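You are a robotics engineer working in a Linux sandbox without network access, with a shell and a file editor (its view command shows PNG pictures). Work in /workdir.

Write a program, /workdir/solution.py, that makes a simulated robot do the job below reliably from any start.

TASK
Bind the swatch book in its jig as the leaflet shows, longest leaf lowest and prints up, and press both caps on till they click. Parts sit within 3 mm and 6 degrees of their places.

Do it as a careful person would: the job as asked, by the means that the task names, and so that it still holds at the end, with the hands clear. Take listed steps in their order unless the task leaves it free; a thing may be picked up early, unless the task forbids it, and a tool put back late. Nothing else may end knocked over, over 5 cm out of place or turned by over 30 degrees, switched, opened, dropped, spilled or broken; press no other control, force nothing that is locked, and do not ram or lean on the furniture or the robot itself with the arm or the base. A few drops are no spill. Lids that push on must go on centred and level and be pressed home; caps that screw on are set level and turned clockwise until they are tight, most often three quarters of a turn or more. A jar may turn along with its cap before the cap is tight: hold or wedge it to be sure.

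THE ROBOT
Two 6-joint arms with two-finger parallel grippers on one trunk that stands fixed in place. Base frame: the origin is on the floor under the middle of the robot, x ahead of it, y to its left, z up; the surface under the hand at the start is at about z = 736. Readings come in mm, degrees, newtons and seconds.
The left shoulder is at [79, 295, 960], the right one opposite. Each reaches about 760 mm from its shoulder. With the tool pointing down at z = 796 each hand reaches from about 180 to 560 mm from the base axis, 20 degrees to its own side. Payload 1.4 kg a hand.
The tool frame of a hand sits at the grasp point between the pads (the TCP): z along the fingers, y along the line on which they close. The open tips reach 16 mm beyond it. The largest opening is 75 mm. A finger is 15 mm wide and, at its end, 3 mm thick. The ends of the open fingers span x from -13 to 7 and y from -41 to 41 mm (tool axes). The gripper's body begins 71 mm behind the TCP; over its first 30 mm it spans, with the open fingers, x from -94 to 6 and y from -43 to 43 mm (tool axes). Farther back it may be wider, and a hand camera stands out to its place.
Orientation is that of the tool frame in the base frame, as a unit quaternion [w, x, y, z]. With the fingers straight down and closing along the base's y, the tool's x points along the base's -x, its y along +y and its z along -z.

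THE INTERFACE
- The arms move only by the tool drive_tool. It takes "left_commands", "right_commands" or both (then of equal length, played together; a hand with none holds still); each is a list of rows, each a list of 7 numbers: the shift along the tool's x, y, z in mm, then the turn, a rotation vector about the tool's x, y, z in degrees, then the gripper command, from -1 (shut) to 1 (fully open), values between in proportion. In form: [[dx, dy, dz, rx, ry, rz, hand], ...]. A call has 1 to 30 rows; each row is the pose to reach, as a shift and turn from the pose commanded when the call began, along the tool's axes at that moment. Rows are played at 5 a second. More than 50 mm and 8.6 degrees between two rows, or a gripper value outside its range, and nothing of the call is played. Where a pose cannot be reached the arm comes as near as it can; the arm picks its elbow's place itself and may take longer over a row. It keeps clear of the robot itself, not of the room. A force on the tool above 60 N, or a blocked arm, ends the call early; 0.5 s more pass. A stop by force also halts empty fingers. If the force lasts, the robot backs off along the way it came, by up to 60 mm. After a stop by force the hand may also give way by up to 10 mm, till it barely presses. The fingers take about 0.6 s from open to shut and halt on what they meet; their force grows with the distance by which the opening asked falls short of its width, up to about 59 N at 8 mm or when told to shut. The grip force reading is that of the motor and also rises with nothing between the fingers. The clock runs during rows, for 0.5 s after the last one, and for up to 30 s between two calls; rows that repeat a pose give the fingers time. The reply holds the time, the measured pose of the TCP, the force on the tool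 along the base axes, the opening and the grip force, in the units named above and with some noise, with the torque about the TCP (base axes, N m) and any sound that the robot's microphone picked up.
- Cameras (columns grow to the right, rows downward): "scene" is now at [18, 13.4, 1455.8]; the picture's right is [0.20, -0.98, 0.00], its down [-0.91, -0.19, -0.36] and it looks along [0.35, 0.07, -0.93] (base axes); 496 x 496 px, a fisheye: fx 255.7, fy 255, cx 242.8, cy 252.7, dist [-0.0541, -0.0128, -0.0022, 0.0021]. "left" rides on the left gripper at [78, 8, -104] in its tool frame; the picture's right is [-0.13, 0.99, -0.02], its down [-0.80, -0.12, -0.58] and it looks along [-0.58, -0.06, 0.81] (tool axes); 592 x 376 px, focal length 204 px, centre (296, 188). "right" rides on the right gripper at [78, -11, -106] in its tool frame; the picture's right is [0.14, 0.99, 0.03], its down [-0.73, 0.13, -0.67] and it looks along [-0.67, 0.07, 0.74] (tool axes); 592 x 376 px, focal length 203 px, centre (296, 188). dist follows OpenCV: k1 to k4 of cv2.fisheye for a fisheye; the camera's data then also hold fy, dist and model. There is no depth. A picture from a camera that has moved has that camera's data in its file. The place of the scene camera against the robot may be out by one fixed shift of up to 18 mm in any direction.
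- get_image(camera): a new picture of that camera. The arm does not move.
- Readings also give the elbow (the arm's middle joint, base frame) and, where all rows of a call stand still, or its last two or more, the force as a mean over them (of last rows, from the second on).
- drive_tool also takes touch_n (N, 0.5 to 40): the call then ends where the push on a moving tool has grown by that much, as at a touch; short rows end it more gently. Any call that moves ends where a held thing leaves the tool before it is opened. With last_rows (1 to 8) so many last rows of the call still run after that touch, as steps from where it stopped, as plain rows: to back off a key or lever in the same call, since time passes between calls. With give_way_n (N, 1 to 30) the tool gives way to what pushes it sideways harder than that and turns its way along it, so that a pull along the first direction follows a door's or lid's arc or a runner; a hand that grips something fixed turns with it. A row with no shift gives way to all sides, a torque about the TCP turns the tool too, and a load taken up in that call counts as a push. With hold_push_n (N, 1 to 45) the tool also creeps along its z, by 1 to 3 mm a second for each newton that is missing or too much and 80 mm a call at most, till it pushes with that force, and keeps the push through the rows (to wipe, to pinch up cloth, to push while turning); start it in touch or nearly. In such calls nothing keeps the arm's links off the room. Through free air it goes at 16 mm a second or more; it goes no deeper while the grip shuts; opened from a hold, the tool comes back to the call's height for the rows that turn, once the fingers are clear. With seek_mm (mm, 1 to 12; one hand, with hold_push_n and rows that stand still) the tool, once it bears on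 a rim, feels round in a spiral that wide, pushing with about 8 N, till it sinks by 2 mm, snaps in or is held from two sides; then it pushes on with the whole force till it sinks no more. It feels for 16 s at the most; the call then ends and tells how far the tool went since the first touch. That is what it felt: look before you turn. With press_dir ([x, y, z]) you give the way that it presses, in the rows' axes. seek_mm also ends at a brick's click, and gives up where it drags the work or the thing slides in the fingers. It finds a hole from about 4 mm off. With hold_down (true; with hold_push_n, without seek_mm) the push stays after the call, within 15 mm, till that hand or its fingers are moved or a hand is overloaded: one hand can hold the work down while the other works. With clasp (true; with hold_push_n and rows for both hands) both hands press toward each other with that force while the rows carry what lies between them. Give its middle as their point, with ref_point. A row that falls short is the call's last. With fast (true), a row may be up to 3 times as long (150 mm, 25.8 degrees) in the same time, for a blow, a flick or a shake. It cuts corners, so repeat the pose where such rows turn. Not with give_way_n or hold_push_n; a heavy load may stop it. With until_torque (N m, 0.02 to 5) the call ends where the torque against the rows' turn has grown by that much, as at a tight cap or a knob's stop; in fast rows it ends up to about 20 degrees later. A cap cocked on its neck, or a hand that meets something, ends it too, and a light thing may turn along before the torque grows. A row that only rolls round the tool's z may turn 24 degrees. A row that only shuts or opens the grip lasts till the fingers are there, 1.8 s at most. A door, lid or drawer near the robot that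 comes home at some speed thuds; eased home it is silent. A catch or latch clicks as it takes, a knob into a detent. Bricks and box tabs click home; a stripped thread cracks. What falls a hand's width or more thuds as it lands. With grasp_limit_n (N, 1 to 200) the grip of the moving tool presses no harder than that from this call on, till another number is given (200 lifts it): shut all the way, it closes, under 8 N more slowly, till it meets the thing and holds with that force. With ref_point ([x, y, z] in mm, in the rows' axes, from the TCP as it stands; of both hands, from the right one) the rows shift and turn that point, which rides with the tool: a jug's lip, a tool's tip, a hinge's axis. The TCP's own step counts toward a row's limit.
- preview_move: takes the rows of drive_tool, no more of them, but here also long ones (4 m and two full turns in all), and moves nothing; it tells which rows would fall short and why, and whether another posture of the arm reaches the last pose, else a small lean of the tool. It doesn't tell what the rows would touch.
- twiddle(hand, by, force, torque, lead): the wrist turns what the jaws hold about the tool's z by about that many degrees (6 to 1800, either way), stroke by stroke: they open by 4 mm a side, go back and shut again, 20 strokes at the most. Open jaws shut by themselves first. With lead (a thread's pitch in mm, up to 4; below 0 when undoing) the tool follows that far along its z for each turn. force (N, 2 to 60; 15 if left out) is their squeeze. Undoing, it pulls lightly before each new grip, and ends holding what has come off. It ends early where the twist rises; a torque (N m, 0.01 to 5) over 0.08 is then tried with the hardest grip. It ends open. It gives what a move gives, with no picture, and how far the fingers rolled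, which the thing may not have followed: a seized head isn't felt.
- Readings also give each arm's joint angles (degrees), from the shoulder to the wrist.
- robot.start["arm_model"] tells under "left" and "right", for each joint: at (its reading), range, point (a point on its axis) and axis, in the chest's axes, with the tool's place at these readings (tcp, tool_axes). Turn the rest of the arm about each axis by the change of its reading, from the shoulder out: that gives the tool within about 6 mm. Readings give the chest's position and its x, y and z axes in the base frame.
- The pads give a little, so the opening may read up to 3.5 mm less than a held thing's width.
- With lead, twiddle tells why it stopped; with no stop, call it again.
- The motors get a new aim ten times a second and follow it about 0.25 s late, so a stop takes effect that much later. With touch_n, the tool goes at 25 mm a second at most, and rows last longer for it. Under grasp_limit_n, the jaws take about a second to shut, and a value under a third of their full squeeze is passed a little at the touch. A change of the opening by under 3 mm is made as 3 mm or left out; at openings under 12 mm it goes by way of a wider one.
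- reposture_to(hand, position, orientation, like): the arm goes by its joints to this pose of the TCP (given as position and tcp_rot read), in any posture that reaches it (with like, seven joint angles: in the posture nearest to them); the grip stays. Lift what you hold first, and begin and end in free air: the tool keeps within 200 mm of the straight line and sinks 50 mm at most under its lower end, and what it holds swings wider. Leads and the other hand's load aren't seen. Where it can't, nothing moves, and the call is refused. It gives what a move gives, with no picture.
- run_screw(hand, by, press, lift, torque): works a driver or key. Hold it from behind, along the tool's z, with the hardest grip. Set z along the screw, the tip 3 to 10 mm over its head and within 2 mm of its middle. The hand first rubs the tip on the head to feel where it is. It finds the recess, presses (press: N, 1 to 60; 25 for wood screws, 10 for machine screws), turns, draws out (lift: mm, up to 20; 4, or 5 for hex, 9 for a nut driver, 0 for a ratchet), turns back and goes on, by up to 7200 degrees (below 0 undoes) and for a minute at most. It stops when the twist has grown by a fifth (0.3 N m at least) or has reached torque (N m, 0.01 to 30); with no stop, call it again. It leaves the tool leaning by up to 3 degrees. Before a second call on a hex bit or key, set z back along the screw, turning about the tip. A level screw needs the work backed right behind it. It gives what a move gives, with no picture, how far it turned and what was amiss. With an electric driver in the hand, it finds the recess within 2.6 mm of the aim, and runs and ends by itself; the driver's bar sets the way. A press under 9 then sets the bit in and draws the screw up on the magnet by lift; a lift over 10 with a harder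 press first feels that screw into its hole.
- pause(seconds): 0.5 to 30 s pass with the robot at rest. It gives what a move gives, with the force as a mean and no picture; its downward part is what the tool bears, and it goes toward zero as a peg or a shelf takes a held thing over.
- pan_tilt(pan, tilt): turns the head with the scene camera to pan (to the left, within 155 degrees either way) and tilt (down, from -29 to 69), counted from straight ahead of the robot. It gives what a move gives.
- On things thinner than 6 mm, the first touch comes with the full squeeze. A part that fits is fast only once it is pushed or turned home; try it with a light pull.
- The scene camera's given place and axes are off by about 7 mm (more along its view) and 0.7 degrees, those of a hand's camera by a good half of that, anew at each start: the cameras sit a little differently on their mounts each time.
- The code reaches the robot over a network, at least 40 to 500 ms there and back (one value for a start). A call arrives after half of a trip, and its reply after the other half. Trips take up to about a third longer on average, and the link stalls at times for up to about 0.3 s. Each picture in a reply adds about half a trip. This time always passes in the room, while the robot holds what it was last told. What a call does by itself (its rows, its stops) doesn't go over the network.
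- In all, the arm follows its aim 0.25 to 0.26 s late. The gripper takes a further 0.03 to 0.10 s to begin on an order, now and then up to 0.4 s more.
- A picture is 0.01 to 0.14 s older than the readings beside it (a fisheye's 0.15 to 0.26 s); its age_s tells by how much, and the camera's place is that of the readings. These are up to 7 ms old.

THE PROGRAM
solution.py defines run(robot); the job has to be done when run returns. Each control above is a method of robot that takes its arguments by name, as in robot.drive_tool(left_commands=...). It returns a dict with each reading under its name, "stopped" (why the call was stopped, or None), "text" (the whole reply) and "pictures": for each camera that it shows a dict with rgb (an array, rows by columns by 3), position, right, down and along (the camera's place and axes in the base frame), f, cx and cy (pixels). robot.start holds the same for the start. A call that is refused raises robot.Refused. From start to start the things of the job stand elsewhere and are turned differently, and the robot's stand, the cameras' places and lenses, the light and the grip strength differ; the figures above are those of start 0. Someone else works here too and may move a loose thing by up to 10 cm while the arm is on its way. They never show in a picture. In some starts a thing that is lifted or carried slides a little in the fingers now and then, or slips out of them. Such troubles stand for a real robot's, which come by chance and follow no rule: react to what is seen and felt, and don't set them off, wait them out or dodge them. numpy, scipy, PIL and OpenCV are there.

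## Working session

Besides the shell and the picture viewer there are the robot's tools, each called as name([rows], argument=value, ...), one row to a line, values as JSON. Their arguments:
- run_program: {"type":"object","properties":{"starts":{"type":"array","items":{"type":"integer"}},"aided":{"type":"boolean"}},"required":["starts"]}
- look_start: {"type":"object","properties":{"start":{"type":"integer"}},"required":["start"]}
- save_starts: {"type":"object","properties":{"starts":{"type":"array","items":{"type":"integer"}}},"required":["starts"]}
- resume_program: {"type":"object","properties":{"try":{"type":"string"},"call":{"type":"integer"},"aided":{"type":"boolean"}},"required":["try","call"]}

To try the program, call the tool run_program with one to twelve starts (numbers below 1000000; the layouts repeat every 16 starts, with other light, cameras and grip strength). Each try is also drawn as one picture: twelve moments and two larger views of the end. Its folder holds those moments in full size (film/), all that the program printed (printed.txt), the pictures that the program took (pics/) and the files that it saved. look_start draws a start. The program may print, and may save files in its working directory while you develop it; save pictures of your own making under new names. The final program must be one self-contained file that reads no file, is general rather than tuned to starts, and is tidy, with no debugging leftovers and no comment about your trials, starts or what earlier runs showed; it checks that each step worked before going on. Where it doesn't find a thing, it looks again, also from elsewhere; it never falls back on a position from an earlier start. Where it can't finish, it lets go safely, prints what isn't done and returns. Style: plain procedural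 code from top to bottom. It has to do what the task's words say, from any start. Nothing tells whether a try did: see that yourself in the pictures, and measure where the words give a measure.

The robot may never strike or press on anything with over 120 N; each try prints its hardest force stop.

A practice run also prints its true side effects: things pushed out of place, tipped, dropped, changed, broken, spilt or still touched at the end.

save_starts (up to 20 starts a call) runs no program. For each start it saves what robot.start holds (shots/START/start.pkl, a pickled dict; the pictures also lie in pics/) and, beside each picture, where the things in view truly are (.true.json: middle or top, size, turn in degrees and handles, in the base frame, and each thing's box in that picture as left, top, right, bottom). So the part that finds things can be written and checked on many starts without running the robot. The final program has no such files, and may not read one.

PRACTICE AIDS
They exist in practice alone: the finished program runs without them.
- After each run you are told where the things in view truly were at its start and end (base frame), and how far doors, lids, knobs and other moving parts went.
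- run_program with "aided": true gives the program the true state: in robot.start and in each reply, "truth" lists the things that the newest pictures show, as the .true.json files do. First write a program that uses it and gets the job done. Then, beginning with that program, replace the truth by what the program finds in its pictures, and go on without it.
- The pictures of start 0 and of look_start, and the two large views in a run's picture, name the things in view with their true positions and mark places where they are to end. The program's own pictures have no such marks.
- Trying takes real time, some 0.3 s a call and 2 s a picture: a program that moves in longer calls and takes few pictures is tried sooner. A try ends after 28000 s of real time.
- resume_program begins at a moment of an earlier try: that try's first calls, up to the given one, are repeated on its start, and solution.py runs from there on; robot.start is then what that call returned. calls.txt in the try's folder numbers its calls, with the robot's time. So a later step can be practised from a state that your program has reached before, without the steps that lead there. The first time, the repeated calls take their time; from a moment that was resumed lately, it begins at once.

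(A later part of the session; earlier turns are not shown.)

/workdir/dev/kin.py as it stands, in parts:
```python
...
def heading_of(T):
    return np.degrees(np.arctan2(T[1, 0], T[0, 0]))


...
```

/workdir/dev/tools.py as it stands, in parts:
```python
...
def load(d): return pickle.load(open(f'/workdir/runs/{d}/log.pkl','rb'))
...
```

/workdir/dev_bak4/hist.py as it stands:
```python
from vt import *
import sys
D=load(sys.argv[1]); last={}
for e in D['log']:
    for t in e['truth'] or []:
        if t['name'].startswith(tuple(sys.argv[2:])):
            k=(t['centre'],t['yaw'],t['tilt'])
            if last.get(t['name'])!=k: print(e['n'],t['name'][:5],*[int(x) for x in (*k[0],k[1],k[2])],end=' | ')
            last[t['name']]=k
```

```bash
cd /workdir && cat dev/leaves.py
```

```text
# ---------------------------------------------------------------- the leaves

BITE = 0.7  # how far the fingertips are to reach below a leaf
RAIL = 27.0  # a rest's rails lie this far from the middle of a leaf on it


def middle_of(job, name):
    return np.array([job["size"] * (HEAD - LEAVES[name][0] / 2), 0, 0])


def seat(job, name):
    """Where a leaf belongs, in the jig's frame."""
    return raised(job["book"], job["size"] * (COVER_THICK + THICK * (1 + list(LEAVES).index(name))))


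def leaf_guesses(job, name, last):
    if last is not None:
        yield last
    found = match(survey(job), leaf_boxes(name, job["size"]), job["table"] + 18, (FRONT, 780), (-580, 580),
                  range(0, 360, 4), count=5)
    say('scene', name, [(round(float(score), 2), T[:2, 3].round()) for score, T in found])  #D
    yield from (T for score, T in found if score > 0.6 * found[0][0])


def find_leaf(job, name, last):
    """Pose of a leaf, and the view that shows it."""
    for guess in leaf_guesses(job, name, last):
        middle = put(guess, middle_of(job, name))
        arm = nearest_arm(job, middle)
        for height in 100, 60:
            go(job, arm, lookout(arm, middle, heading_of(guess), height, 30 + middle_of(job, name)[0]))
            view = look(job, arm)
            place, quality = spot_leaf(view, name, job["size"], middle, 60)
            say('found', name, quality, six(place))  #D
            if quality > 0.7:
                return place, view
    raise Setback("not found")


def leaf_grips(job, name):
    """(cost, tool pose in the leaf's frame, whether the camera then looks down through the holes), cheapest first."""
    middle, grips = -middle_of(job, name)[0], []
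    stations = [(back, 0) for back in (20, 30, 40, 50, middle) if back < 2 * middle]
    stations += [(middle, roll) for roll in (4, -4, 8, -8)]
    for (back, roll), turn, pitch in itertools.product(stations, (0, 180), range(-30, 31, 5)):
        depth = BITE + job["size"] * (THICK + HALF * np.sin(np.radians(abs(roll))))
        cost = abs(back - 40) / 10 + abs(pitch - 9) / 5 + abs(roll) + turn / 30
        grips.append((cost, tool_at((-back, 0, -depth), turn, pitch, roll), turn == roll == 0 <= pitch + 10 and back <= 50))
    return cheapest(grips)


def blindness(job, arm, hover, grip):
    """The cost of not seeing the far corners of the jig past a leaf that hovers at this pose in the jig's frame."""
    camera = grip @ arm["mount"]
    rays = put(inv(hover), END) - camera[:3, 3]
    crossings = camera[:3, 3] - rays * camera[2, 3] / rays[:, 2:]
    past_leaf = (abs(crossings[:, :2]) > job["size"] * np.array([HEAD, HALF]) + 6).any(1)
    return 2 * sum(~(past_leaf & shows_end(arm["lens"], inv(hover @ camera) @ pose((4, 0, 0))))) ** 2


def binding_grips(job, name):
    """(cost, arm, grip, tilt of the leaf about its length) with which the leaf can be brought over the posts."""
    ways = []
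    for arm, (cost, grip, sees_holes) in itertools.product(job["arms"], leaf_grips(job, name)):
        choices = []
        for tilt in range(-10, 11, 2):
            hover = tips(job) @ pose((0, 0, HOVER + THICK), (tilt, 0, 0))
            if sees_holes and reaches(arm, job["jig"] @ seat(job, name) @ pose(turn=(tilt, 0, 0)) @ grip, 3.5):
                extra = abs(tilt) / 1.5 + strain(arm, job["jig"] @ hover @ grip) + blindness(job, arm, hover, grip)
                choices.append((cost + extra, arm, grip, tilt))
        ways += cheapest(choices)[:1]
    return cheapest(ways)


def lies_low(job, place):
    return place[2, 3] < job["table"] + 13


def hindrance(job, arm, name, place, view, grip):
    """Extra cost of a grip: on the table a slanted finger gets little hold, and on a rest the rails are in its way."""
    cost = shunned(job, place @ grip) + strain(arm, place @ grip) * 0.8
    if lies_low(job, place):
        cost += 0.6 * (heel(grip) + 3 * HALF * abs(grip[2, 1])) ** 2
        return cost + crowding(job, view, place @ grip, HALF * job["size"] + 3, 18)
    from_middle = abs(put(grip, TIP_CORNERS.mean(0)) - middle_of(job, name))[0]
    return cost + 3 * (abs(from_middle - RAIL * job["size"]) < 15)


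def rated(job, name, place, view, ways):
    """Of ways (cost, arm, grip, ...), those that will do for the leaf where it lies, cheapest first."""
    ways = [(hindrance(job, way[1], name, place, view, way[2]), *way) for way in ways if works_at(way[1], place @ way[2])]
    return cheapest((extra + cost, *way) for extra, cost, *way in ways if extra < 13)


def leaf_picks(job, name, place, view):
    grips = [(cost, arm, grip) for cost, grip, _ in leaf_grips(job, name) for arm in job["arms"]]
    return rated(job, name, place, view, grips)


def plan_leaf(job, name, place, view):
    """(arm, grip, tilt, spot): the leaf goes onto the posts with that tilt, or else to a spot for a new grip."""
    binding = binding_grips(job, name)
    ways = first(1, ((*way, None) for way in rated(job, name, place, view, binding) if unhindered(way[1], place @ way[2])))
    if binding and (not ways or ways[0][0] > binding[0][0] + 7):
        picks = first(40, (pick for pick in leaf_picks(job, name, place, view) if unhindered(pick[1], place @ pick[2])))
        outline = job["size"] * oblong(HEAD - LEAVES[name][0], HEAD, HALF, -THICK)
        relays, binding = [], cheapest((cost + 0.6 * heel(way[1]) ** 2, *way) for cost, *way in binding)
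        for extra, spot in picks and bare_spots(job, outline, range(-45, 46, 15)):
            onward = first(1, (way for way in binding if reaches(way[1], spot @ way[2], 7)))
            fitting = first(1, (pick for pick in picks if onward and works_at(pick[1], spot @ pick[2])))
            relays += [(4 + extra + pick[0] + way[0], spot, pick, way) for pick in fitting for way in onward]
        ways += first(1, ((cost, *pick[1:], 0, spot) for cost, spot, pick, way in cheapest(relays)
                          if unhindered(pick[1], spot @ pick[2]) and unhindered(way[1], spot @ way[2])))
    return cheapest(ways)[0][1:] if ways else None


def see_leaf(job, view, name, guess):
    seen, quality = leaf_near(view, name, job["size"], inv(view["pose"]) @ guess)
    if quality < 0.6:
        say('leaf quality', quality)  #D
        raise Setback("not where it was expected")
    return view["pose"] @ seen


def pushes(job, name, place, view):
    """(cost, fingertips' place, heading, distance) of pushes after which a leaf can be gripped.

    The fingers go behind its edge, or else bear on it. On a rest it goes along the rails, and only a little way, as the
    rest may come along."""
    resting, middle = not lies_low(job, place) and place[2, 2] > 0.995, middle_of(job, name)
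    for turn in range(90, 450, 180 if resting else 90):
        direction, distance = put(pose(turn=turn * UP), (1, 0, 0)), 30 if resting else 55
        edge, heading = direction * job["size"] * (LEAVES[name][0] / 2, HALF, 0), heading_of(place) + turn
        goal = pose(put(pose(turn=heading * UP), (distance, 0, 0))) @ place
        behind, on_top = put(place, [middle - edge - 15 * direction - 6 * UP, middle + edge - 14 * direction - 10 * UP])
        spots = [(behind, 10)] + [(put(goal, part * middle), HALF - 6) for part in range(3)]
        blocked = [0 if resting else crowding(job, view, tool_at(spot, heading_of(place)), 0, half) for spot, half in spots]
        picks = leaf_picks(job, name, goal, view) if put(goal, middle)[0] > FRONT - 25 else []
        for cost, _, _ in first(1, (pick for pick in picks if unhindered(pick[1], goal @ pick[2]))):
            say('pushes', turn, cost, np.array(blocked))  #D
            yield cost + sum(blocked), behind, heading, distance + 10
            yield cost + sum(blocked[1:]) + 15, on_top, heading, distance


def push_leaf(job, name, place, view):
    """Shift a leaf that can't be gripped where it lies with the shut fingers. Returns its new place."""
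    slants = list(itertools.product(range(0, 360, 30), range(-30, 31, 15), range(-50, 51, 10)))
    choices = [(cost + abs(turn % 180 - 90) / 30 + abs(pitch) / 8 + abs(roll) / 20,
                tool_at(point, heading + turn, pitch, roll), put(pose(turn=heading * UP), (distance, 0, 0)))
               for cost, point, heading, distance in pushes(job, name, place, view) for turn, pitch, roll in slants]
    arm, T, shift = best_reach(job, choices, np.eye(4))
    grip_to(arm, OPEN)
    go(job, arm, raised(T, 60))
    T = pose(put(see_leaf(job, look(job, arm), name, place) - place, middle_of(job, name)) + heel(T) * UP) @ T
    say('slide', six(inv(place) @ T), shift, arm['joints'])  #D
    grip_to(arm, 0)
    move(arm, T)
    follow(arm, line(T, pose(shift) @ T), 3)
    say('slid', look(job, arm)['n'], arm['force'], six(inv(pose(shift) @ T) @ tool(arm)))  #D
    move(arm, pose(45 * UP - shift / 6) @ tool(arm))
    return pose(shift) @ place


def gauge(job, arm):
    """Pinch a leaf, whose width tells the size of the set."""
    job["widths"].append(pinch(arm, 2 * HALF * job["size"], 25))
    set_size(job, np.median(job["widths"]) / (2 * HALF))


def take_leaf(job, arm, name, place, grip):
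    """Pick a leaf up by its long edges. Distances in pictures go by the set's size, so the first grip just gauges it."""
    def see(T):
        return see_leaf(job, look(job, arm), name, T @ inv(grip)) @ grip

    job["tried"].append(place @ grip)
    floor, extra = BITE + heel(grip), 0.5
    if lies_low(job, place):
        grip, floor, extra = raised(grip, floor), 0.5, 2.5
    grip_to(arm, 2 * HALF * job["size"] + 14)
    go(job, arm, raised(place @ grip, 45))
    T = see(place @ grip)
    say('take', arm['hand'], six(grip), LOG[-1]['q'], six(T @ inv(grip)))  #D
    if not job["widths"]:
        close_in(arm, raised(T, -2), lambda T: raised(see(raised(T, 2)), -2), 2.3, floor + 5)
        gauge(job, arm)
        let_go(arm, 15)
        T = see(T)
    close_in(arm, T, see, 1.5, floor, extra)
    gauge(job, arm)
    lift(arm, inv(grip))
    see_held_leaf(job, arm, name)
    say('held', six(grip @ arm['held']))  #D


def see_held_leaf(job, arm, name):
    """A view in which the held leaf is measured anew and then masked out."""
    view = look(job, arm)
    place = see_leaf(job, view, name, tool(arm) @ arm["held"])
    arm["held"] = inv(tool(arm)) @ place
    outline = job["size"] * oblong(HEAD - LEAVES[name][0], HEAD, HALF, -THICK / 2)
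    hide(view["clear"], pixels(view, put(inv(view["pose"]) @ place, outline)), 4)
    return view


def thread_leaf(job, arm, name, tilt):
    """Lower the held leaf over the posts, square it, and let go of it with the fingers just clear of the stack."""
    def see(_):
        see_jig(job, arm, see_held_leaf(job, arm, name))
        T = arm["jig"] @ goal @ inv(arm["held"])
        say(' down', above(arm, T))  #D
        return raised(T, above(arm, T))

    lead_on(job, arm, pose((0, 0, THICK + abs(tilt) / 8 - 0.5), (tilt, 0, 0)), lambda: see_held_leaf(job, arm, name))
    below = max(0, -put(inv(arm["held"]), TIP_CORNERS)[:, 2].min() - THICK)
    height = min(seat(job, name)[2, 3] + 2.5 + below + abs(tilt) / 2, tips(job)[2, 3] - 3)
    goal = pose((*job["home"][:2], height), (0, 0, job["home"][2])) @ pose(turn=(tilt, 0, 0))
    move(arm, arm["jig"] @ goal @ inv(arm["held"]))
    take_aim(arm, None, see, 1.2, 2)
    let_go(arm)


def is_bound(job, name):
    """Whether the leaf lies flat on the stack with its holes round the posts."""
    for view in views_of_posts(job):
        seen, quality = leaf_near(view, name, job["size"], view["jig"] @ seat(job, name))
        off = inv(view["jig"] @ seat(job, name)) @ seen
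        say('bound', name, quality, six(off), job["size"])  #D
        if quality > 0.6 and norm(off[:2, 3]) < 13 and off[2, 3] < 7 and norm(turn_of(off)) < 5:
            job["leaves"] += 1
            shift_book(job, *(inv(view["jig"]) @ seen)[:2, 3])
            see_tips(job, view, 3)
            return True
    return False


def bind_leaf(job, name):
    """Step by step: push a leaf clear or pass it on as needed, lower it over the posts, and see that it is there."""
    place, job["tried"], fumbles = None, [], 0
    for _ in range(16):
        try:
            place, view = find_leaf(job, name, free_hands(job, place))
            if norm((place - job["jig"] @ seat(job, name))[:2, 3]) < 10 and is_bound(job, name):
                return
            plan = plan_leaf(job, name, place, view) if fumbles < 2 else None
            fumbles = 0 if plan is None else fumbles + 1
            if plan is None:
                place = push_leaf(job, name, place, view)
                continue
            arm, grip, tilt, spot = plan
            take_leaf(job, arm, name, place, grip)
            fumbles = 0
            if spot is not None:
                put_down(job, arm, spot)
                place = spot
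                continue
            thread_leaf(job, arm, name, tilt)
            place = job["jig"] @ seat(job, name)
            if is_bound(job, name):
                return
        except Setback as setback:
            say('SETBACK', setback)  #D
            print(f"{name}: {setback}")
    raise Setback(f"the {name} could not be bound")


def askew(job):
    """How far the middle of the most skewed leaf lies beside the back cover's centre line."""
    point, size = put(job["jig"] @ job["book"], (-140, 0, 20)), job["size"]
    arm = nearest_arm(job, point)
    grip_to(arm, OPEN)
    view = visit_jig(job, arm, lookout(arm, point, heading_of(job["jig"]), 55))
    cover = view["jig"] @ raised(job["book"], 0.7 * COVER_THICK)
    job["book"] = job["book"] @ pose(turn=UP * find_skew(view, cover, -view["wood"], 100, 200, size * COVER_Y, 8))
    offsets = []
    for name, (length, colour) in list(LEAVES.items())[:3]:
        tail = size * (length - HEAD)
        skew = find_skew(view, view["jig"] @ seat(job, name), soft(view, colour), tail - 30, tail - 2, size * HALF, 4.5)
        offsets.append(abs(np.radians(skew) * middle_of(job, name)[0]))
    say('askew', np.array(offsets), heading_of(job["book"]))  #D
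    return max(offsets)


def pinch_stack(job):
    """Even up the long leaves by pinching them together just above the back cover."""
    def see(_):
        see_jig(job, arm, look(job, arm))
        return arm["jig"] @ top @ grip

    def see_level(_):
        T = see(None)
        say(' stack', above(arm, T))  #D
        return raised(T, above(arm, T))

    top = seat(job, "spotted leaf") @ pose((-112 * job["size"], 0, 0))
    grips = [tool_at((0, 0, 0), turn, pitch) for turn in (0, 180) for pitch in range(-30, 31, 5)]
    arm, grip = best_reach(job, [(heel(grip), raised(grip, heel(grip))) for grip in grips], job["jig"] @ top)
    grip_to(arm, OPEN)
    visit_jig(job, arm, raised(job["jig"] @ top @ grip, 30))
    dip(arm, line_up(arm, arm["jig"] @ top @ grip, see, HOVER + THICK, 1.0), 2.6 * THICK * job["size"])
    take_aim(arm, None, see_level, 0.8)
    grip_to(arm, 0, grasp_limit_n=15)
    say('stack width', arm['width'])  #D
    let_go(arm, 18)


def square_stack(job):
    """Whether the leaves lie square on the back cover, after evening them up as often as it takes."""
    job["tried"] = []
    for tolerance in 1.6, 1.8, 2.0, 2.3, 2.6, 2.8:
        try:
            free_hands(job, None)
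            if askew(job) < tolerance:
                return True
            pinch_stack(job)
        except Setback as setback:
            say('SETBACK', setback)  #D
            print(f"squaring the leaves: {setback}")
    return False
```

```bash
cd /workdir && cat dev/caps.py dev/job.py dev/dbg.py dev/drop.py; cat resume.sh p.sh
```

```text
# ---------------------------------------------------------------- the caps

CAP_GRIP = 6.0  # the fingertips' height above a cap's mouth
CAP_SLIDE = 7.0  # a cap slides this far onto its post before it has to be pressed


def post(job, which):
    """A post's tip, in the jig's frame."""
    return tips(job) @ pose(job["size"] * PAIR[which])


def cap_guesses(job, last):
    if last is not None:
        yield last
    found = match(survey(job), CAP_BOXES, job["table"] + 8, (FRONT, 820), (-580, 580), [0], 2, 5)
    say('scene caps', [(round(float(score), 2), T[:2, 3].round()) for score, T in found])  #D
    yield from (T for score, T in found if score > 0.25)


def find_cap(job, last):
    """Pose of a loose cap, and the view that shows it."""
    def loose(T, margin):
        capped = [job["jig"] @ post(job, which) for which in (0, 1) if which not in job["bare"]]
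        return all(norm((T - other)[:2, 3]) > margin for other in capped)

    for guess in cap_guesses(job, last):
        arm = nearest_arm(job, guess[:3, 3])
        if guess is last or loose(guess, 40):
            go(job, arm, lookout(arm, guess[:3, 3], 180 + bearing(arm, guess[:3, 3]), 70, 10, 5))
            view = look(job, arm)
            place, quality = spot_cap(view, job["size"], (*guess[:2, 3], job["table"]), 40)
            view["cap"] = inv(view["pose"]) @ place, job["size"]  #D
            say('found cap', quality, six(place))  #D
            if quality > 0.65 and loose(place, 15):
                return pose(place[:3, 3]), view
    raise Setback("not found")


def cap_holds(arm, point, pitch):
    """The tool poses in reach that hold a cap standing at a point."""
    poses = [tool_at(point + CAP_GRIP * UP, heading, pitch) for heading in range(0, 360, 10)]
    return [T for T in poses if works_at(arm, T, 4)]


def plan_cap(job, which, place, view):
    """(arm, tool pose at the cap, tool pose where it is taken, whether that is the post or a spot for a new grip)."""
    tip, picks, binding = (job["jig"] @ post(job, which))[:3, 3], [], []
    for arm, pitch in itertools.product(job["arms"], range(-35, 31, 5)):
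        holds = cheapest((crowding(job, view, T, CAP_R + 3, 11) + strain(arm, T) / 2 + abs(joints_for(arm, T)[0][5]) / 100
                          + shunned(job, T), arm, pitch, T) for T in cap_holds(arm, place[:3, 3], pitch))
        picks += first(1, (hold for hold in holds if strain(arm, hold[3]) < 7 and unhindered(arm, hold[3])))
        binding += cheapest((abs(pitch - 15) / 5 + strain(arm, T) + abs(heading_of(inv(job["jig"]) @ T) - 60) / 90,
                             arm, pitch, T) for T in cap_holds(arm, tip, pitch) if pitch >= 0)[:1]
    ways = [(cost + more, arm, T, goal, True) for cost, arm, pitch, T in picks for more, other, same, goal in binding
            if other is arm and same == pitch]
    for best, binder, binding_pitch, _ in cheapest(binding)[:1]:
        if not picks or ways and cheapest(ways)[0][0] < best + 5:
            break
        for extra, spot in bare_spots(job, oblong(-2 * CAP_R, 2 * CAP_R, 2 * CAP_R), [0])[:20]:
            onward = sorted(strain(binder, T) for T in cap_holds(binder, spot[:3, 3], binding_pitch))[3:4]
            ways += [(best + 4 + cost + extra + more + abs(pitch - 5) / 5 + norm(turn_of(inv(T) @ goal)) / 90,
                      arm, T, goal, False)
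                     for more in onward for cost, arm, pitch, T in picks for goal in cap_holds(arm, spot[:3, 3], pitch)]
    return next((way[1:] for way in cheapest(ways) if unhindered(way[1], way[3])), None)


def see_cap(job, view, guess, spread):
    seen, quality = fit_cap(view, job["size"], inv(view["pose"]) @ guess, spread, (9, 5, 3))
    view["cap"] = seen, job["size"]  #D
    view["q"] = quality  #D
    if quality < 0.4:
        say('cap quality', quality)  #D
        raise Setback("not where it was expected")
    return view["pose"] @ seen


def see_held_cap(job, arm):
    """A view in which the held cap is measured anew and then masked out."""
    view = look(job, arm)
    place = see_cap(job, view, tool(arm) @ arm["held"], (3, 1, 1, 0.5, 2, 0.01))
    arm["held"], seen = inv(tool(arm)) @ place, inv(view["pose"]) @ place
    hide(view["clear"], pixels(view, put(seen, drum(seen, [job["size"] * CAP_R] * 2, (0, job["size"] * CAP_SIDE))[:, 0])))
    return view


def cap_tracker(job, arm, place, T):
    """A function that tells by the hand's camera where the tool pose T lies, which goes with the cap at place."""
    def see(target):
        cap = see_cap(job, look(job, arm), target @ inv(T) @ place, (6, 6, 3, 0.01, 0.01, 0.01))
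        return pose((cap - place)[:3, 3]) @ T

    return see


def draw_in(job, place):
    """Hook a cap that stands too far out with the back of the shut fingers and draw it nearer. Returns its new place."""
    arm = nearest_arm(job, place[:3, 3])
    heading = bearing(arm, place[:3, 3])
    outward = put(pose(turn=(0, 0, heading)), (1, 0, 0))
    point = place[:3, 3] + 18 * outward + 3 * UP
    hooks = [leaned(arm, tool_at(point, heading + 85) @ pose((4, 0, 0)), point, lean) for lean in range(30, 66, 5)]
    T = next((T for T in hooks if reaches(arm, T, 10)), hooks[-1])
    if not reaches(arm, T, 1) or not reaches(arm, pose(-60 * outward) @ T):
        raise Setback("out of reach")
    see = cap_tracker(job, arm, place, T)
    grip_to(arm, 0)
    go(job, arm, raised(T, 40))
    dip(arm, line_up(arm, see(T), see, 22, 2.5), 0)
    say('hook', six(inv(see(T)) @ tool(arm)), arm['force'])  #D
    move(arm, pose(-55 * outward) @ tool(arm))
    say('drawn', look(job, arm)['n'], arm['force'])  #D
    move(arm, raised(tool(arm), 30))
    return pose(-50 * outward) @ place


def take_cap(job, arm, place, T):
    see = cap_tracker(job, arm, place, T)
    grip_to(arm, 2 * CAP_R * job["size"] + 16)
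    go(job, arm, raised(T, 35))
    job["tried"].append(T)
    cap = pose((close_in(arm, see(T), see, 2.3, 0) @ inv(T) @ place)[:3, 3], (0, 0, heading_of(T)))
    pinch(arm, 2 * CAP_R * job["size"], 30)
    lift(arm, inv(tool(arm)) @ cap)
    see_held_cap(job, arm)
    say('held cap', six(arm['held']))  #D


def set_cap(job, arm, which, goal):
    entry = pose(job["size"] * PAIR[which] - 0.5 * UP, (0, 0, heading_of(goal) - heading_of(job["jig"] @ tips(job))))
    lead_on(job, arm, entry, lambda: see_held_cap(job, arm))
    let_go(arm, 7)


def cap_seat(job, which):
    """Where a cap sits on a post, in the jig's frame."""
    return raised(post(job, which), -job["size"] * CAP_SLIDE)


def sits_on_post(job, which):
    for view in views_of_posts(job):
        guess = view["jig"] @ cap_seat(job, which)
        seen, quality = fit_cap(view, job["size"], guess, (4, 4, 2, 0.5, 0.5, 0.01), (12, 6, 3))
        view["cap"] = seen, job["size"]  #D
        say('on post', quality, six(inv(guess) @ seen))  #D
        if quality > 0.6 and norm((seen - guess)[:3, 3]) < 8:
            shift_book(job, *(job["book"] + inv(view["jig"]) @ (seen - guess))[:2, 3])
            return True
    return False


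def clicked(job):
    return job["heard"][-1:] in (["click"], ["snap"])


def bear_down(arm, start, force):
    """Bear straight down with the fingertips: each joint is commanded as far from start as its torque takes."""
    J = slopes(arm, arm["joints"] + arm["error"], point_of(arm))
    play(arm, np.linspace(arm["aim"], start + np.degrees(np.degrees(-J[2]) * force / STIFFNESS), 4)[1:], 2)


def press_cap(job, which):
    """Press on top of the cap that sits on a post with the shut fingertips, harder and harder till it clicks."""
    top = job["size"] * CAP_TOP * UP
    choices = [(abs(roll) / 2 + abs(turn - 60) / 60, tool_at(top, turn, 0, roll) @ pose((1.5, 0, 0)))
               for turn, roll in itertools.product(range(-180, 180, 10), range(-20, 21, 5))]
    arm, touch = best_reach(job, choices, job["jig"] @ cap_seat(job, which))
    grip_to(arm, 0)
    visit_jig(job, arm, raised(job["jig"] @ cap_seat(job, which) @ touch, 25))
    place = levelled(arm["jig"] @ cap_seat(job, which))
    see = cap_tracker(job, arm, place, place @ touch)
    T = line_up(arm, place @ touch, see, HOVER, 0.7)
    dip(arm, T, 1)
    say(' touch', six(inv(see(T)) @ tool(arm)), arm['force'], arm['hand'], six(T))  #D
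    start = arm["joints"]
    for force in range(8, 81, 6):
        bear_down(arm, start, force)
        say(' press', force, arm['force'])  #D
        if clicked(job) or arm["force"][2] > 52:
            break
    say(' pressed', six(inv(see(raised(T, above(arm, T)))) @ tool(arm)))  #D
    bear_down(arm, start, 0)
    move(arm, raised(tool(arm), 30))


def cap_post(job, which):
    """Step by step: draw a cap in or pass it on as needed, set it on the post, press it, and see that it is there."""
    place, job["tried"] = None, []
    job["heard"].clear()
    for _ in range(14):
        try:
            place, target = free_hands(job, place), job["jig"] @ post(job, which)
            if place is not None and norm((place - target)[:2, 3]) < 30 and sits_on_post(job, which):
                if clicked(job):
                    job["bare"].remove(which)
                    return
                press_cap(job, which)
                continue
            place, view = find_cap(job, place)
            plan = plan_cap(job, which, place, view)
            if plan is None:
                place = draw_in(job, place)
                continue
            arm, T, goal, binds = plan
            say('plan', arm['hand'], six(T), six(goal), binds)  #D
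            take_cap(job, arm, place, T)
            if binds:
                place = target
                set_cap(job, arm, which, goal)
            else:
                place = pose(put(goal, (0, 0, TIP)) - CAP_GRIP * UP, (0, 0, heading_of(goal)))
                put_down(job, arm, place)
        except Setback as setback:
            say('SETBACK', setback)  #D
            print(f"cap: {setback}")
    raise Setback("a cap could not be pressed on")
# ---------------------------------------------------------------- the job


def stand_clear(job):
    """Let go of whatever is held and take both hands away."""
    for _ in range(3):
        try:
            free_hands(job, None)
            for arm in job["arms"]:
                park(job, arm)
            return
        except (Setback, job["robot"].Refused) as trouble:
            print(f"while standing clear: {trouble}")


def run(robot):
    job = {"robot": robot, "table": 740.0, "head_error": np.eye(4), "leaflet": None, "widths": [], "heard": [],
           "leaves": 0, "bare": [0, 1]}
    job["arms"] = [new_arm(robot, hand, job["heard"]) for hand in HANDS]
    try:
        calibrate(job, find_jig(job))
        find_posts(job)
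        for name in LEAVES:
            checkpoint(job, name)  #D
            bind_leaf(job, name)
        checkpoint(job, "square")  #D
        square_stack(job)
        for which in 0, 1:
            checkpoint(job, which)  #D
            cap_post(job, which)
        print("The book is bound, and both caps have clicked.")
        if not square_stack(job):
            print("Not done: the leaves do not lie square.")
        next(views_of_posts(job))  #D
    except (Setback, robot.Refused) as trouble:
        undone = list(LEAVES)[job["leaves"]:] + ["a cap"] * len(job["bare"])
        print(f"Stopped: {trouble}. Not in place: {', '.join(undone)}.")
    stand_clear(job)
    survey(job)  #D
import pickle
np.set_printoptions(precision=2, suppress=True, linewidth=170)
LOG=[]; TAPS=[]; TRUTH={}; SPY=[]
def say(*a):
    t=' '.join('%.3g'%x if isinstance(x,(float,np.floating)) and abs(x)<100 else str(np.round(x,1) if isinstance(x,(float,np.floating)) else x) for x in a); print('#%d'%SPY[0].n,t)
    if LOG: LOG[-1].setdefault('said',[]).append(t)
def six(D): return np.r_[D[:3,3],turn_of(D)].round(1)
class Spy:
    def __init__(s,robot): s.r=robot; s.start=robot.start; s.Refused=robot.Refused; s.n=0; s.note(robot.start); SPY.append(s)
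    def note(s,r):
        for t in r.get('truth',[]): TRUTH[t['name'].replace(' swatch','') if t['name']!='post cap' else ('cap',*t['centre'][:2])]=t
    def __getattr__(s,k):
        def f(**kw):
            r=getattr(s.r,k)(**kw); s.n+=1; s.note(r); s.last=r
            ex=[l for l in r['text'].split('\n') if not l.startswith(('time','left_','right_','chest','head pan','left joints allow','right joints allow','stops so far'))]
            if ex and (k not in('get_image','preview_move') or 'heard' in r['text']): say('REPLY',ex)
            return r
        return f
def shrink(v):
    return {k:(cv2.imencode('.png',x)[1] if k=='rgb' and x.ndim==3 else x) for k,x in v.items() if k not in('colour','clear','wood')}
def keep(v):
    LOG.append(v)
    if len(LOG)>20: LOG[-20]=shrink(LOG[-20])
_look=look; _survey=survey; JOB=[]
def look(job,arm):
    v=_look(job,arm); v.update(hand=arm['hand'],mount=arm['mount'],width=arm['width'],table=job['table'],n=SPY[0].n,truth=SPY[0].last.get('truth')); keep(v); return v
def survey(job):
    JOB[:]=[job]; v=_survey(job); v.update(hand='scene',table=job['table'],n=SPY[0].n,truth=SPY[0].last.get('truth')); keep(v); return v
CKPT={}
def checkpoint(job,key):
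    j={k:v for k,v in job.items() if k!='robot'}; j['arms']=[{k:({x:y for x,y in v.items() if x!='rgb'} if k=='lens' else v) for k,v in a.items() if k!='robot'} for a in job['arms']]
    CKPT[key]=pickle.dumps(j); say('CHECKPOINT',key)
_run=run
def run(robot):
    try: _run(Spy(robot))
    except Exception:
        import traceback; print(traceback.format_exc()[-900:])
    finally:
        job={k:v for k,v in JOB[0].items() if k not in('robot','scene')}; job['arms']=[{k:v for k,v in a.items() if k!='robot'} for a in job['arms']]
        log=[shrink(v) for v in LOG]
        pickle.dump(dict(log=log,truth=TRUTH,job=job,ckpt=CKPT,taps=TAPS),open('log.pkl','wb')); print(' '*3000)
_follow=follow; _checkpoint=checkpoint; DROP=[]; RNG=[]
def checkpoint(job,key):
    if not RNG: RNG.append(np.random.default_rng(int(job['table']*1e4)))
    _checkpoint(job,key); DROP[:]=[key]*(str(key)[0] in WHICH)*TIMES
def follow(arm,poses,hold=0):
    near=norm((poses[-1]-JOB[0]['jig']@tips(JOB[0]))[:3,3])<90 if 'size' in JOB[0] else False
    if not(DROP and arm['held'] is not None and len(poses)>16 and near): return _follow(arm,poses,hold)
    DROP.pop(); d=np.array([norm((T-poses[-1])[:3,3]) for T in poses]); k=int(np.argmax(d<RNG[0].uniform(15,150))); k=min(max(k,4),len(poses)-4)
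    _follow(arm,poses[:k-3],0)
    rows=[joints_for(arm,T,arm['error'])[0] for T in poses[k-3:k+3]]; c=commands(arm,rows)
    for r in list(c.values())[0][1:]: r[6]=2*min(75,arm['width']+8)/75-1
    read(arm,arm['robot'].drive_tool(**c,fast=True)); arm['aim']=rows[-1]; say('DROPPED',look(JOB[0],arm)['n']); raise Setback('dropped')
#!/bin/bash
# resume.sh RUN KEY : debug build that goes on from a checkpoint of that run
cd /workdir/dev; python3 - "$@" <<'P'
import sys,pickle,base64,re
run,key=sys.argv[1:3]; D=pickle.load(open(f'/workdir/runs/{run}/log.pkl','rb')); key=[k for k in D['ckpt'] if str(k).startswith(key)][0]
s=open('job.py').read()
a=s.index('        calibrate(job'); b=s.index('        for name in LEAVES')
s=s[:a]+f'''        import base64; old=pickle.loads(base64.b64decode({base64.b64encode(D['ckpt'][key])!r}))
        for arm,o in zip(job["arms"],old.pop("arms")): o.pop("heard",0); o.pop("lens"); arm.update(o)
        old.pop("heard",0); job.update(old); JOB[:]=[job]
'''+s[b:]
s=s.replace('for name in LEAVES:','for name in list(LEAVES)[job["leaves"]:]:').replace('for which in 0, 1:','for which in list(job["bare"]):')
s=s.replace('new_arm(robot, hand, job["heard"])','dict(robot=robot,hitches=[],heard=job["heard"])').replace('o.pop("lens"); ','')
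open('job_resume.py','w').write(s)
print(re.findall(r'#(\d+) CHECKPOINT %s'%key,open(f'/workdir/runs/{run}/printed.txt').read()))
P
cd ..; ./build.sh setup hand leaves caps job_resume dbg
#!/bin/bash
# p.sh run [grep pattern]
for d in runs/$1; do echo "== $d"; grep -E "${2:-.}" $d/printed.txt | sed -E 's/ +/ /g; s/\[ /[/g; s/\. / /g; s/\.\]/]/g; s/ \]/]/g' | grep -v '^ $' | cut -c1-${3:-170}; done
```

```bash
cd /workdir && cat dev/ed.py; cat dev/show.py | head -60; cat dev/hist.py; ./p.sh '043_start1604' 'SETBACK|DROP|CHECK|found|scene|pushes|slid' 150 | head -70
```

```text
def sub(f,a,b,new):
    s=open(f).read(); i=s.index(a); k=s.index(b,i+1) if b else len(s); open(f,'w').write(s[:i]+new+s[k:])
def rep(f,a,b):
    s=open(f).read(); assert a in s,a; open(f,'w').write(s.replace(a,b))
def fun(f,new):
    "replace the function of the same name"
    import re
    s=open(f).read(); new=new.strip('\n'); i=s.index(new[:new.index('(')+1]); m=re.search(r'\n\n\n(?=\S)',s[i:]); open(f,'w').write(s[:i]+new+(s[i+m.start():] if m else '\n'))
from vt import *
import sys
D=load(sys.argv[1]); ims=[];lab=[]
for n in sys.argv[2:]:
    z=n.endswith('z'); n=n.rstrip('z')
    e=[e for e in D['log'] if e['n']<=int(n)][-1]; v=mkv(e); P=[np.zeros((1,3))]; c=None
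    if 'leaf' in v: P.append(put(v['leaf'][1],leaf_strokes(v['leaf'][0],v['leaf'][2])[::2,0])); c=v['leaf'][1][:3,3]
    if 'cap' in v: T,s=v['cap']; P.append(put(T,drum(T,[8*s]*2,(0,12*s))[:,0])); c=T[:3,3]
    if 'tips' in v: P.append(put(v['tips'][0],v['tips'][1]*PAIR)); c=v['tips'][0][:3,3]
    if 'jig' in v: P.append(put(v['jig'],np.r_[strokes(oblong(-BOARD_X,BOARD_X,BOARD_Y),10)[:,0],oblong(-SCREW[0],*SCREW)]))
    h,w=v['rgb'].shape[:2]
    ims.append(dots(v,np.concatenate(P),(*pixels(v,c),140,110),3) if z else dots(v,np.concatenate(P),(w/2,h/2,420,376),1)); lab.append(e['n'])
sheet(ims,min(len(ims),3 if len(ims)!=4 else 2),labels=lab)
from vt import *
import sys,os
D=load(sys.argv[1]); last={}; lo,hi=map(int,os.environ.get('N','0-99999').split('-'))
for e in D['log']:
    for t in e['truth'] or []:
        if t['name'].startswith(tuple(sys.argv[2:])):
            k=np.array([*t['centre'],t['yaw'],t['tilt']]); old=last.setdefault(t['name'],[])[-(3 if 'cap' in t['name'] else 1):]
            if all(abs(k-o).max()>1 for o in old):
                last[t['name']].append(k)
                if lo<=e['n']<=hi: print(e['n'],t['name'][:5],*k.astype(int),end=' | ')
print()
== runs/043_start1604
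#34 CHECKPOINT floral leaf
#39 scene floral leaf [(1.13, array([511., 338])), (0.89, array([511., 313])), (0.75, array([513., 363])), (0.71, array([506., 278])), (0.66, array([5
#42 found floral leaf 0.941 [504.6 338 766 0.2 0.1 85.7]
#73 DROPPED 73
#73 SETBACK dropped
#82 found floral leaf 0.868 [402.6 121.2 745.6 0.9 -0.8 89.6]
#82 pushes 90 1.28 [36.67 0 0 2.03]
#82 pushes 360 3.58 [6 3.31 0.02 3.7]
#86 slide [-221.4 -1.8 7.9 -126.7 -126.7 1.3] [0.46 65 0] [26.89 42.96 83.9 54.05 -0.33 30.2]
#90 slid 90 [-8.0, -10.8, 6.4] [5.2 -30.7 -8.9 6.3 1.6 -0.1]
#99 found floral leaf 0.18 [457.3 100.4 746.1 -0.8 -0.4 -23.4]
#101 found floral leaf 0.149 [386.8 70.1 746.1 0.1 -0.4 -127.2]
#105 scene floral leaf [(1.11, array([401., 139])), (0.91, array([394., -89])), (0.72, array([401., -39])), (0.71, array([399., 82])), (0.6, array([40
#108 found floral leaf 0.285 [398.4 -11.1 768.5 -0 -0.3 -92]
#110 found floral leaf 0.254 [394.1 220.2 761 0.1 1.2 93.4]
#114 found floral leaf 0.17 [432 -137.7 762 15.3 8.4 -70.6]
#116 found floral leaf 0.105 [433.2 -139.5 758.8 -0.1 -0.2 -67.4]
#118 found floral leaf 0.226 [395.7 98.3 763.9 0.2 -0.3 90.1]
#120 found floral leaf 0.254 [387.4 110.4 755.8 9.1 -31.6 90.9]
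#126 found floral leaf 0.954 [404.2 140.1 744.7 0.1 -0.5 89.3]
#154 SETBACK the fingers did not get into place
#156 found floral leaf 0.896 [405.3 138.9 743 0.5 -0.4 89]
#181 SETBACK the fingers did not get into place
#184 found floral leaf 0.894 [406.2 138.5 744.1 0.5 -0.6 88.9]
#184 pushes 90 1.26 [36.74 0 1.72 3.31]
#184 pushes 360 1.26 [6 47.65 0 0]
#188 SETBACK not where it was expected
#191 found floral leaf 0.896 [406.5 141.2 743.1 0.6 -0.7 89.2]
#191 pushes 90 1.26 [38.64 0 0.88 2.04]
#191 pushes 360 1.26 [6 46.85 0 0]
#198 slide [-97.7 15.6 9.5 0.1 -178.5 15.6] [-55 0.72 0] [51.65 54.97 62.89 56.49 6.95 -35.21]
#202 slid 202 [8.1, 8.1, 0.5] [-4.1 -19.5 -9.3 4.1 -1 0.3]
#212 found floral leaf 0.907 [403.2 135 743.9 -0.2 -0.1 73.2]
#242 CHECKPOINT striped leaf
#247 scene striped leaf [(1.23, array([400., -384])), (1.04, array([395., -191])), (0.81, array([400., -409])), (0.78, array([392., -166])), (0.73, ar
#250 found striped leaf 0.312 [522.8 -322 755.7 -6.7 -0.5 4.3]
#252 found striped leaf 0.321 [519.4 -312.3 762.6 -3.7 24.2 10.1]
#255 found striped leaf 0.167 [426.5 -131 755.8 0.4 0.3 71.7]
#257 found striped leaf 0.221 [391.8 -299 755.9 11.9 0.1 -90]
#260 found striped leaf 0.375 [519 -313.4 763.6 13.7 7.6 4.7]
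#262 found striped leaf 0.308 [508.2 -317.8 763.3 -0.6 0.3 47.5]
#266 found striped leaf 0.129 [449.7 -258.7 758.9 0.4 -0.1 -22.4]
#268 found striped leaf 0.162 [360.8 -227.3 761.3 0.2 0.4 -152]
#268 SETBACK not found
striped leaf: not found
#272 scene striped leaf [(1.23, array([400., -384])), (1.04, array([395., -191])), (0.81, array([400., -409])), (0.78, array([392., -166])), (0.73, ar
#275 found striped leaf 0.27 [523.2 -321.6 757.7 -0.1 -0.4 2.5]
#277 found striped leaf 0.414 [517.3 -313.5 763.4 3.4 24.3 8.3]
#280 found striped leaf 0.159 [427.3 -130.9 754 0.1 0.3 72.2]
#282 found striped leaf 0.286 [392.3 -291.9 755.9 11.5 -0.3 -89]
#285 found striped leaf 0.359 [514.4 -316.1 768.7 5.6 15.6 6.9]
#287 found striped leaf 0.375 [511.3 -315.7 757.7 0.9 -0.8 49.7]
#291 found striped leaf 0.158 [448.4 -259.4 758 0.5 -0.2 -22.3]
#293 found striped leaf 0.179 [361.3 -229.2 760.5 0.2 0.3 -152.6]
#293 SETBACK not found
striped leaf: not found
#297 scene striped leaf [(1.23, array([400., -384])), (1.04, array([395., -191])), (0.81, array([400., -409])), (0.78, array([392., -166])), (0.73, ar
#300 found striped leaf 0.24 [521.2 -322.9 762 -0.4 -0.7 4.3]
#302 found striped leaf 0.279 [523 -313.3 756.2 -4.5 24.9 9]
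#305 found striped leaf 0.159 [425.7 -132 760.6 -0.3 0.7 72.6]
#307 found striped leaf 0.298 [393.3 -297.6 756.1 11.5 0.4 -88.4]
#310 found striped leaf 0.348 [523.5 -323.2 757.3 -0.6 -0.4 3.2]
#312 found striped leaf 0.287 [511.2 -315.4 758.1 0.9 0.2 50.2]
#316 found striped leaf 0.156 [284.5 -179.3 763.2 -1.5 1.2 154.6]
#318 found striped leaf 0.162 [361.4 -228.1 760 0.1 0.3 -152]
#318 SETBACK not found
striped leaf: not found
#322 scene striped leaf [(1.23, array([400., -384])), (1.04, array([395., -191])), (0.81, array([400., -409])), (0.78, array([392., -166])), (0.73, ar
#325 found striped leaf 0.411 [519.2 -312.5 760.7 -1.6 -1.7 2.6]
```

View /workdir/pics/a.png

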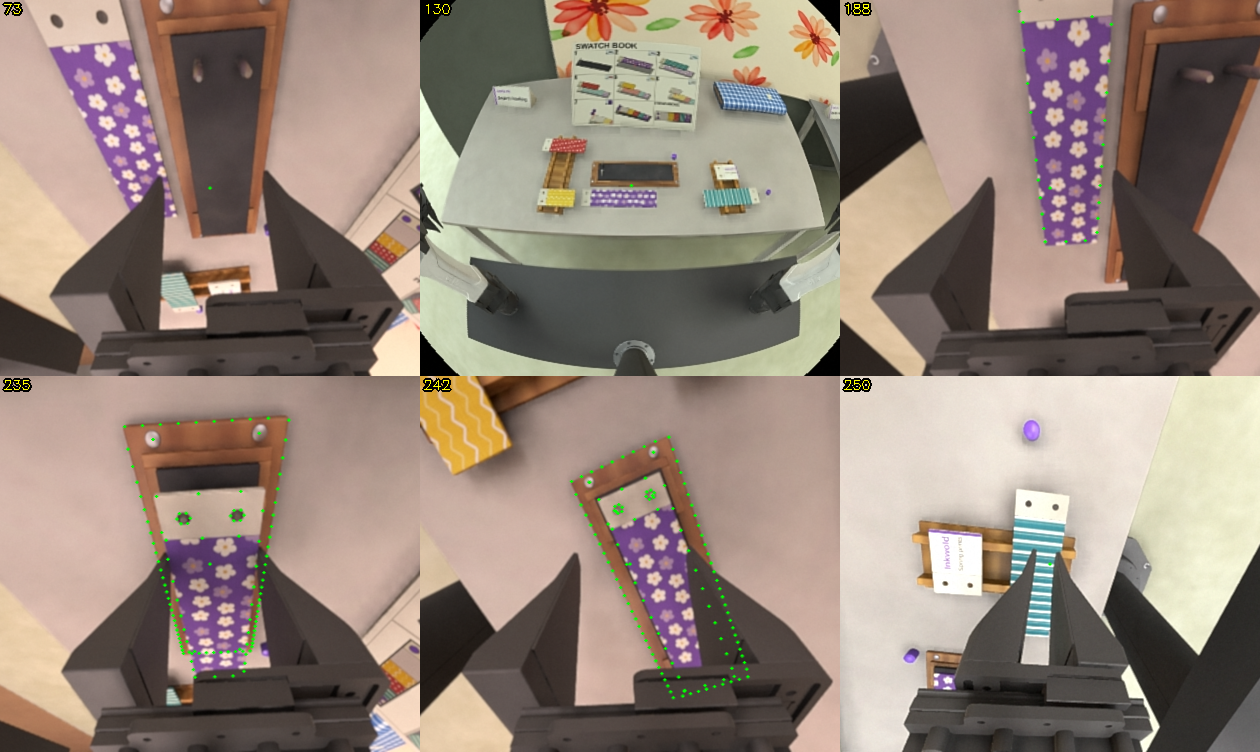

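```bash
cd /workdir && ./p.sh '043_start1604' '^#(1[2-9][0-9]|2[0-3][0-9]) ' 130 | head -50; cd dev; N=70-245 python3 hist.py 043_start1604 floral; cat vt.py; python3 - <<'P'
from vt import *
D=load('043_start1604'); print(D['job']['jig'][:3,3], heading_of(D['job']['jig']), D['job']['table'])
for k,t in D['truth'].items(): print(k, np.round(t['centre']), t.get('size'), t.get('yaw'))
P
```

```text
== runs/043_start1604
#120 found floral leaf 0.254 [387.4 110.4 755.8 9.1 -31.6 90.9]
#126 found floral leaf 0.954 [404.2 140.1 744.7 0.1 -0.5 89.3]
#130 spots 46
#140 take left [-40 0 11.7 180 0 0] 0.898 [407.1 139.7 744.4 0.8 -0.5 89.4]
#145 hover [-3.7 6.9 -12.4 -1.8 -0.8 -0.2] taps 2 elbow 89
#147 hover [-3.3 4.3 -12.3 -1.3 -0.5 -0.1] taps 1 elbow 89
#149 high 6.96 [-2.1 2.6 -7 -0.5 -0.1 -0.1] 0.5 2.5
#152 hover [-4 5 -11.8 -1.2 -1 0] taps 0 elbow 89
#154 high 6.67 [-2.1 2.7 -6.7 -0.8 -0.6 -0] 0.5 4
#154 SETBACK the fingers did not get into place
#156 found floral leaf 0.896 [405.3 138.9 743 0.5 -0.4 89]
#160 spots 46
#170 take left [-18.6 -0 12.5 -0 -175 -0] 0.882 [406.4 141.1 742.8 0.2 -0.2 89.2]
#173 hover [3.2 -5.7 -10.2 1.9 0.4 0.1] taps 0 elbow 109
#175 high 6.3 [1.1 -3.7 -6.2 1.1 0.7 0] 0.5 2.5
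#179 hover [1.1 -4.3 -10.8 1.6 0.3 0.2] taps 1 elbow 109
#181 high 6.3 [0.9 -2.1 -6.2 0.9 0.4 0.1] 0.5 4
#181 SETBACK the fingers did not get into place
#184 found floral leaf 0.894 [406.2 138.5 744.1 0.5 -0.6 88.9]
#184 pushes 90 1.26 [36.74 0 1.72 3.31]
#184 pushes 360 1.26 [6 47.65 0 0]
#188 leaf quality 0.456
#188 SETBACK not where it was expected
#191 found floral leaf 0.896 [406.5 141.2 743.1 0.6 -0.7 89.2]
#191 pushes 90 1.26 [38.64 0 0.88 2.04]
#191 pushes 360 1.26 [6 46.85 0 0]
#198 slide [-97.7 15.6 9.5 0.1 -178.5 15.6] [-55 0.72 0] [51.65 54.97 62.89 56.49 6.95 -35.21]
#202 slid 202 [8.1, 8.1, 0.5] [-4.1 -19.5 -9.3 4.1 -1 0.3]
#212 found floral leaf 0.907 [403.2 135 743.9 -0.2 -0.1 73.2]
#215 take left [-27.3 0 12.7 179.3 -0 -15.7] 0.868 [402.9 133.4 744.4 0.3 -0.4 73.5]
#221 hover [-4.2 7.4 -11.3 -1.9 -1.1 0.1] taps 3 elbow 102
#222 hover [-3.2 5.4 -11.3 -1.3 -0.8 0] taps 0 elbow 102
#224 high 0.748 [0.2 -0.5 -0.8 0.3 0.2 -0.1] 0.5 2.5
#225 width 54.2 55.4
#227 held [-0.4 -0 -0.6 -0.4 0.5 -0.2]
#229 tips [95.77 -0.12] 0.753 False
#233 hover [-0.3 -1.8 7 -0.5 0.3 -0.1] taps 1 elbow 56
#235 entered [0.6 -0 -5.5 -0 0.8 0.1]
#237 down 0.907
#238 hover [2.1 -0.3 -0 0.1 -0.2 0.1] taps 1 elbow 58
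73 flora 403 23 747 -91 0 | 90 flora 403 42 747 -91 0 | 202 flora 374 41 747 -107 0 | 227 flora 371 42 773 -107 1 | 229 flora 487 -27 810 -91 0 | 232 flora 490 -5 799 -91 1 | 235 flora 488 -5 786 -91 0 | 237 flora 489 -3 764 -91 1 | 242 flora 488 -5 762 -91 0 | 
from kin import *
from tools import *
exec(open('/workdir/dev/vis.py').read())
exec(open('/workdir/dev/things.py').read())
from vis0 import draw,RUNS,scale_of,table_of
MO=pickle.load(open('/workdir/dev/mounts.pkl','rb'))
def mkview(d,e):
    v=dict(e['pic']); h=e['cam']
    if h=='scene': v['pose']=camera_pose(v); v['clear']=np.ones(v['rgb'].shape[:2],np.float32)
    else: v['pose']=e['read'][h]@MO[d,h]; v['clear']=beside_gripper(v,MO[d,h],e['r'][h+'_grip_width'])
    v['clear'][[0,1,-2,-1]]=0; v['clear'][:,[0,1,-2,-1]]=0
    v['colour']=(v['rgb']/table_colour(v,740)).astype(np.float32); return v
exec(open('/workdir/dev/move.py').read())
def mkv(e):
    v=dict(e); v['rgb']=cv2.imdecode(e['rgb'],1)
    v['clear']=beside_gripper(v,e['mount'],e['width']) if 'mount' in e else np.ones(v['rgb'].shape[:2],np.float32); return balanced(v,e['table'])
def dots(v,P,box,k=3,col=(0,255,0),r=16):
    "zoomed crop box=(cx,cy,w,h) with camera-frame points P"
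    o=(int(np.clip(box[0]-box[2]/2,0,v['rgb'].shape[1]-box[2])),int(np.clip(box[1]-box[3]/2,0,v['rgb'].shape[0]-box[3]))); im=zoom(v['rgb'],(*o,o[0]+box[2],o[1]+box[3]),k)
    for p in pixels(v,np.reshape(P,(-1,3))): cv2.circle(im,tuple((((p-o+.5)*k-.5)*16).astype(int).tolist()),r,col,-1,cv2.LINE_AA,4)
    return im
ER=pickle.load(open('/workdir/dev/errors.pkl','rb'))
def mkcal(d,e,D):
    v=mkview(d,e); h=e['cam']; a=D['arms'][h]; v['pose']=pose(-ER[d][:3])@forward(a,joints_for(a,e['read'][h])[0]+ER[d,h])@MO[d,h]; return v
[490.44  -5.87 749.82] 89.54328412264911 743.8189380249062
floral leaf [488.  -5. 762.] [220.0, 55.0, 4.0] -91.0
striped leaf [ 393. -297.  768.] [184.0, 55.0, 4.0] 93.0
spotted leaf [590. 228. 767.] [148.0, 55.0, 4.0] -95.0
zigzag leaf [394. 226. 767.] [112.0, 55.0, 4.0] -91.0
title cover [ 482. -295.  768.] [77.0, 55.0, 4.0] -87.0
('cap', 417.0, -444.0) [ 417. -444.  752.] [16.0, 16.0, 14.0] 65.0
('cap', 551.0, -132.0) [ 551. -132.  752.] [16.0, 16.0, 14.0] -157.0
short leaf rest [ 439. -295.  755.] [86.0, 184.0, 22.0] -87.0
long leaf rest [495. 236. 755.] [84.0, 286.0, 20.0] -95.0
back cover [488.  -6. 772.] [230.0, 61.0, 35.0] -91.0
leaflet [781.  -7. 882.] [434.0, 199.0, 274.0] -94.0
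table sign [867. 506. 793.] [208.0, 52.0, 98.0] -105.0
```

```bash
cd /workdir && grep -n -E "left the|slipped|leaves the tool|no longer|lost" runs/0*/printed.txt | grep -v "^runs/04[23]" | sed -E 's/runs\///; s/printed.txt//' | cut -c1-170 | grep -v ': it slipped' | head -50; ls runs | sed 's/_start.*//' | uniq -c | tr '\n' ' '
```

```text
014_start10/:99:#269 REPLY ['stopped in row 7 (left hand): the held thing left the tool; the commanded pose is now the measured one']
014_start10/:100:#269 SETBACK stopped in row 7 (left hand): the held thing left the tool; the commanded pose is now the measured one
019_start1/:66:#161 REPLY ['stopped in row 8 (left hand): the held thing left the tool; the commanded pose is now the measured one']
019_start1/:67:#161 SETBACK stopped in row 8 (left hand): the held thing left the tool; the commanded pose is now the measured one
023_start12/:87:#242 REPLY ['stopped in row 20 (left hand): the held thing left the tool; the commanded pose is now the measured one']
023_start12/:88:#242 SETBACK stopped in row 20 (left hand): the held thing left the tool; the commanded pose is now the measured one
023_start12/:89:spotted leaf: stopped in row 20 (left hand): the held thing left the tool; the commanded pose is now the measured one
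023_start12/:127:#344 REPLY ['stopped in row 19 (left hand): the held thing left the tool; the commanded pose is now the measured one']
023_start12/:128:#344 SETBACK stopped in row 19 (left hand): the held thing left the tool; the commanded pose is now the measured one
023_start12/:129:zigzag leaf: stopped in row 19 (left hand): the held thing left the tool; the commanded pose is now the measured one
023_start2/:74:#173 REPLY ['stopped in row 15 (left hand): the held thing left the tool; the commanded pose is now the measured one']
023_start2/:75:#173 SETBACK stopped in row 15 (left hand): the held thing left the tool; the commanded pose is now the measured one
023_start2/:76:spotted leaf: stopped in row 15 (left hand): the held thing left the tool; the commanded pose is now the measured one
037_start1601/:120:#315 REPLY ['stopped in row 6 (right hand): the held thing left the tool; the commanded pose is now the measured one']
037_start1601/:121:#315 SETBACK stopped in row 6 (right hand): the held thing left the tool; the commanded pose is now the measured one
037_start1601/:122:title cover: stopped in row 6 (right hand): the held thing left the tool; the commanded pose is now the measured one
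040_start1601/:261:#1120 REPLY ['stopped in row 30 (left hand): the held thing left the tool; the commanded pose is now the measured one']
040_start1601/:262:#1120 SETBACK stopped in row 30 (left hand): the held thing left the tool; the commanded pose is now the measured one
040_start1601/:263:title cover: stopped in row 30 (left hand): the held thing left the tool; the commanded pose is now the measured one
      1 002       1 003       1 004       1 005       4 007      12 008       1 009       1 010       2 011       1 012       4 013       2 014       2 015       2 016       1 017       2 018       2 019       8 020       2 021       4 022       8 023       1 024       1 025       1 026       2 027       1 028       4 029       1 030       1 031       6 032       1 033       1 034       1 035       1 036       6 037       1 038       1 039       1 040       1 041       1 042       6 043 
```

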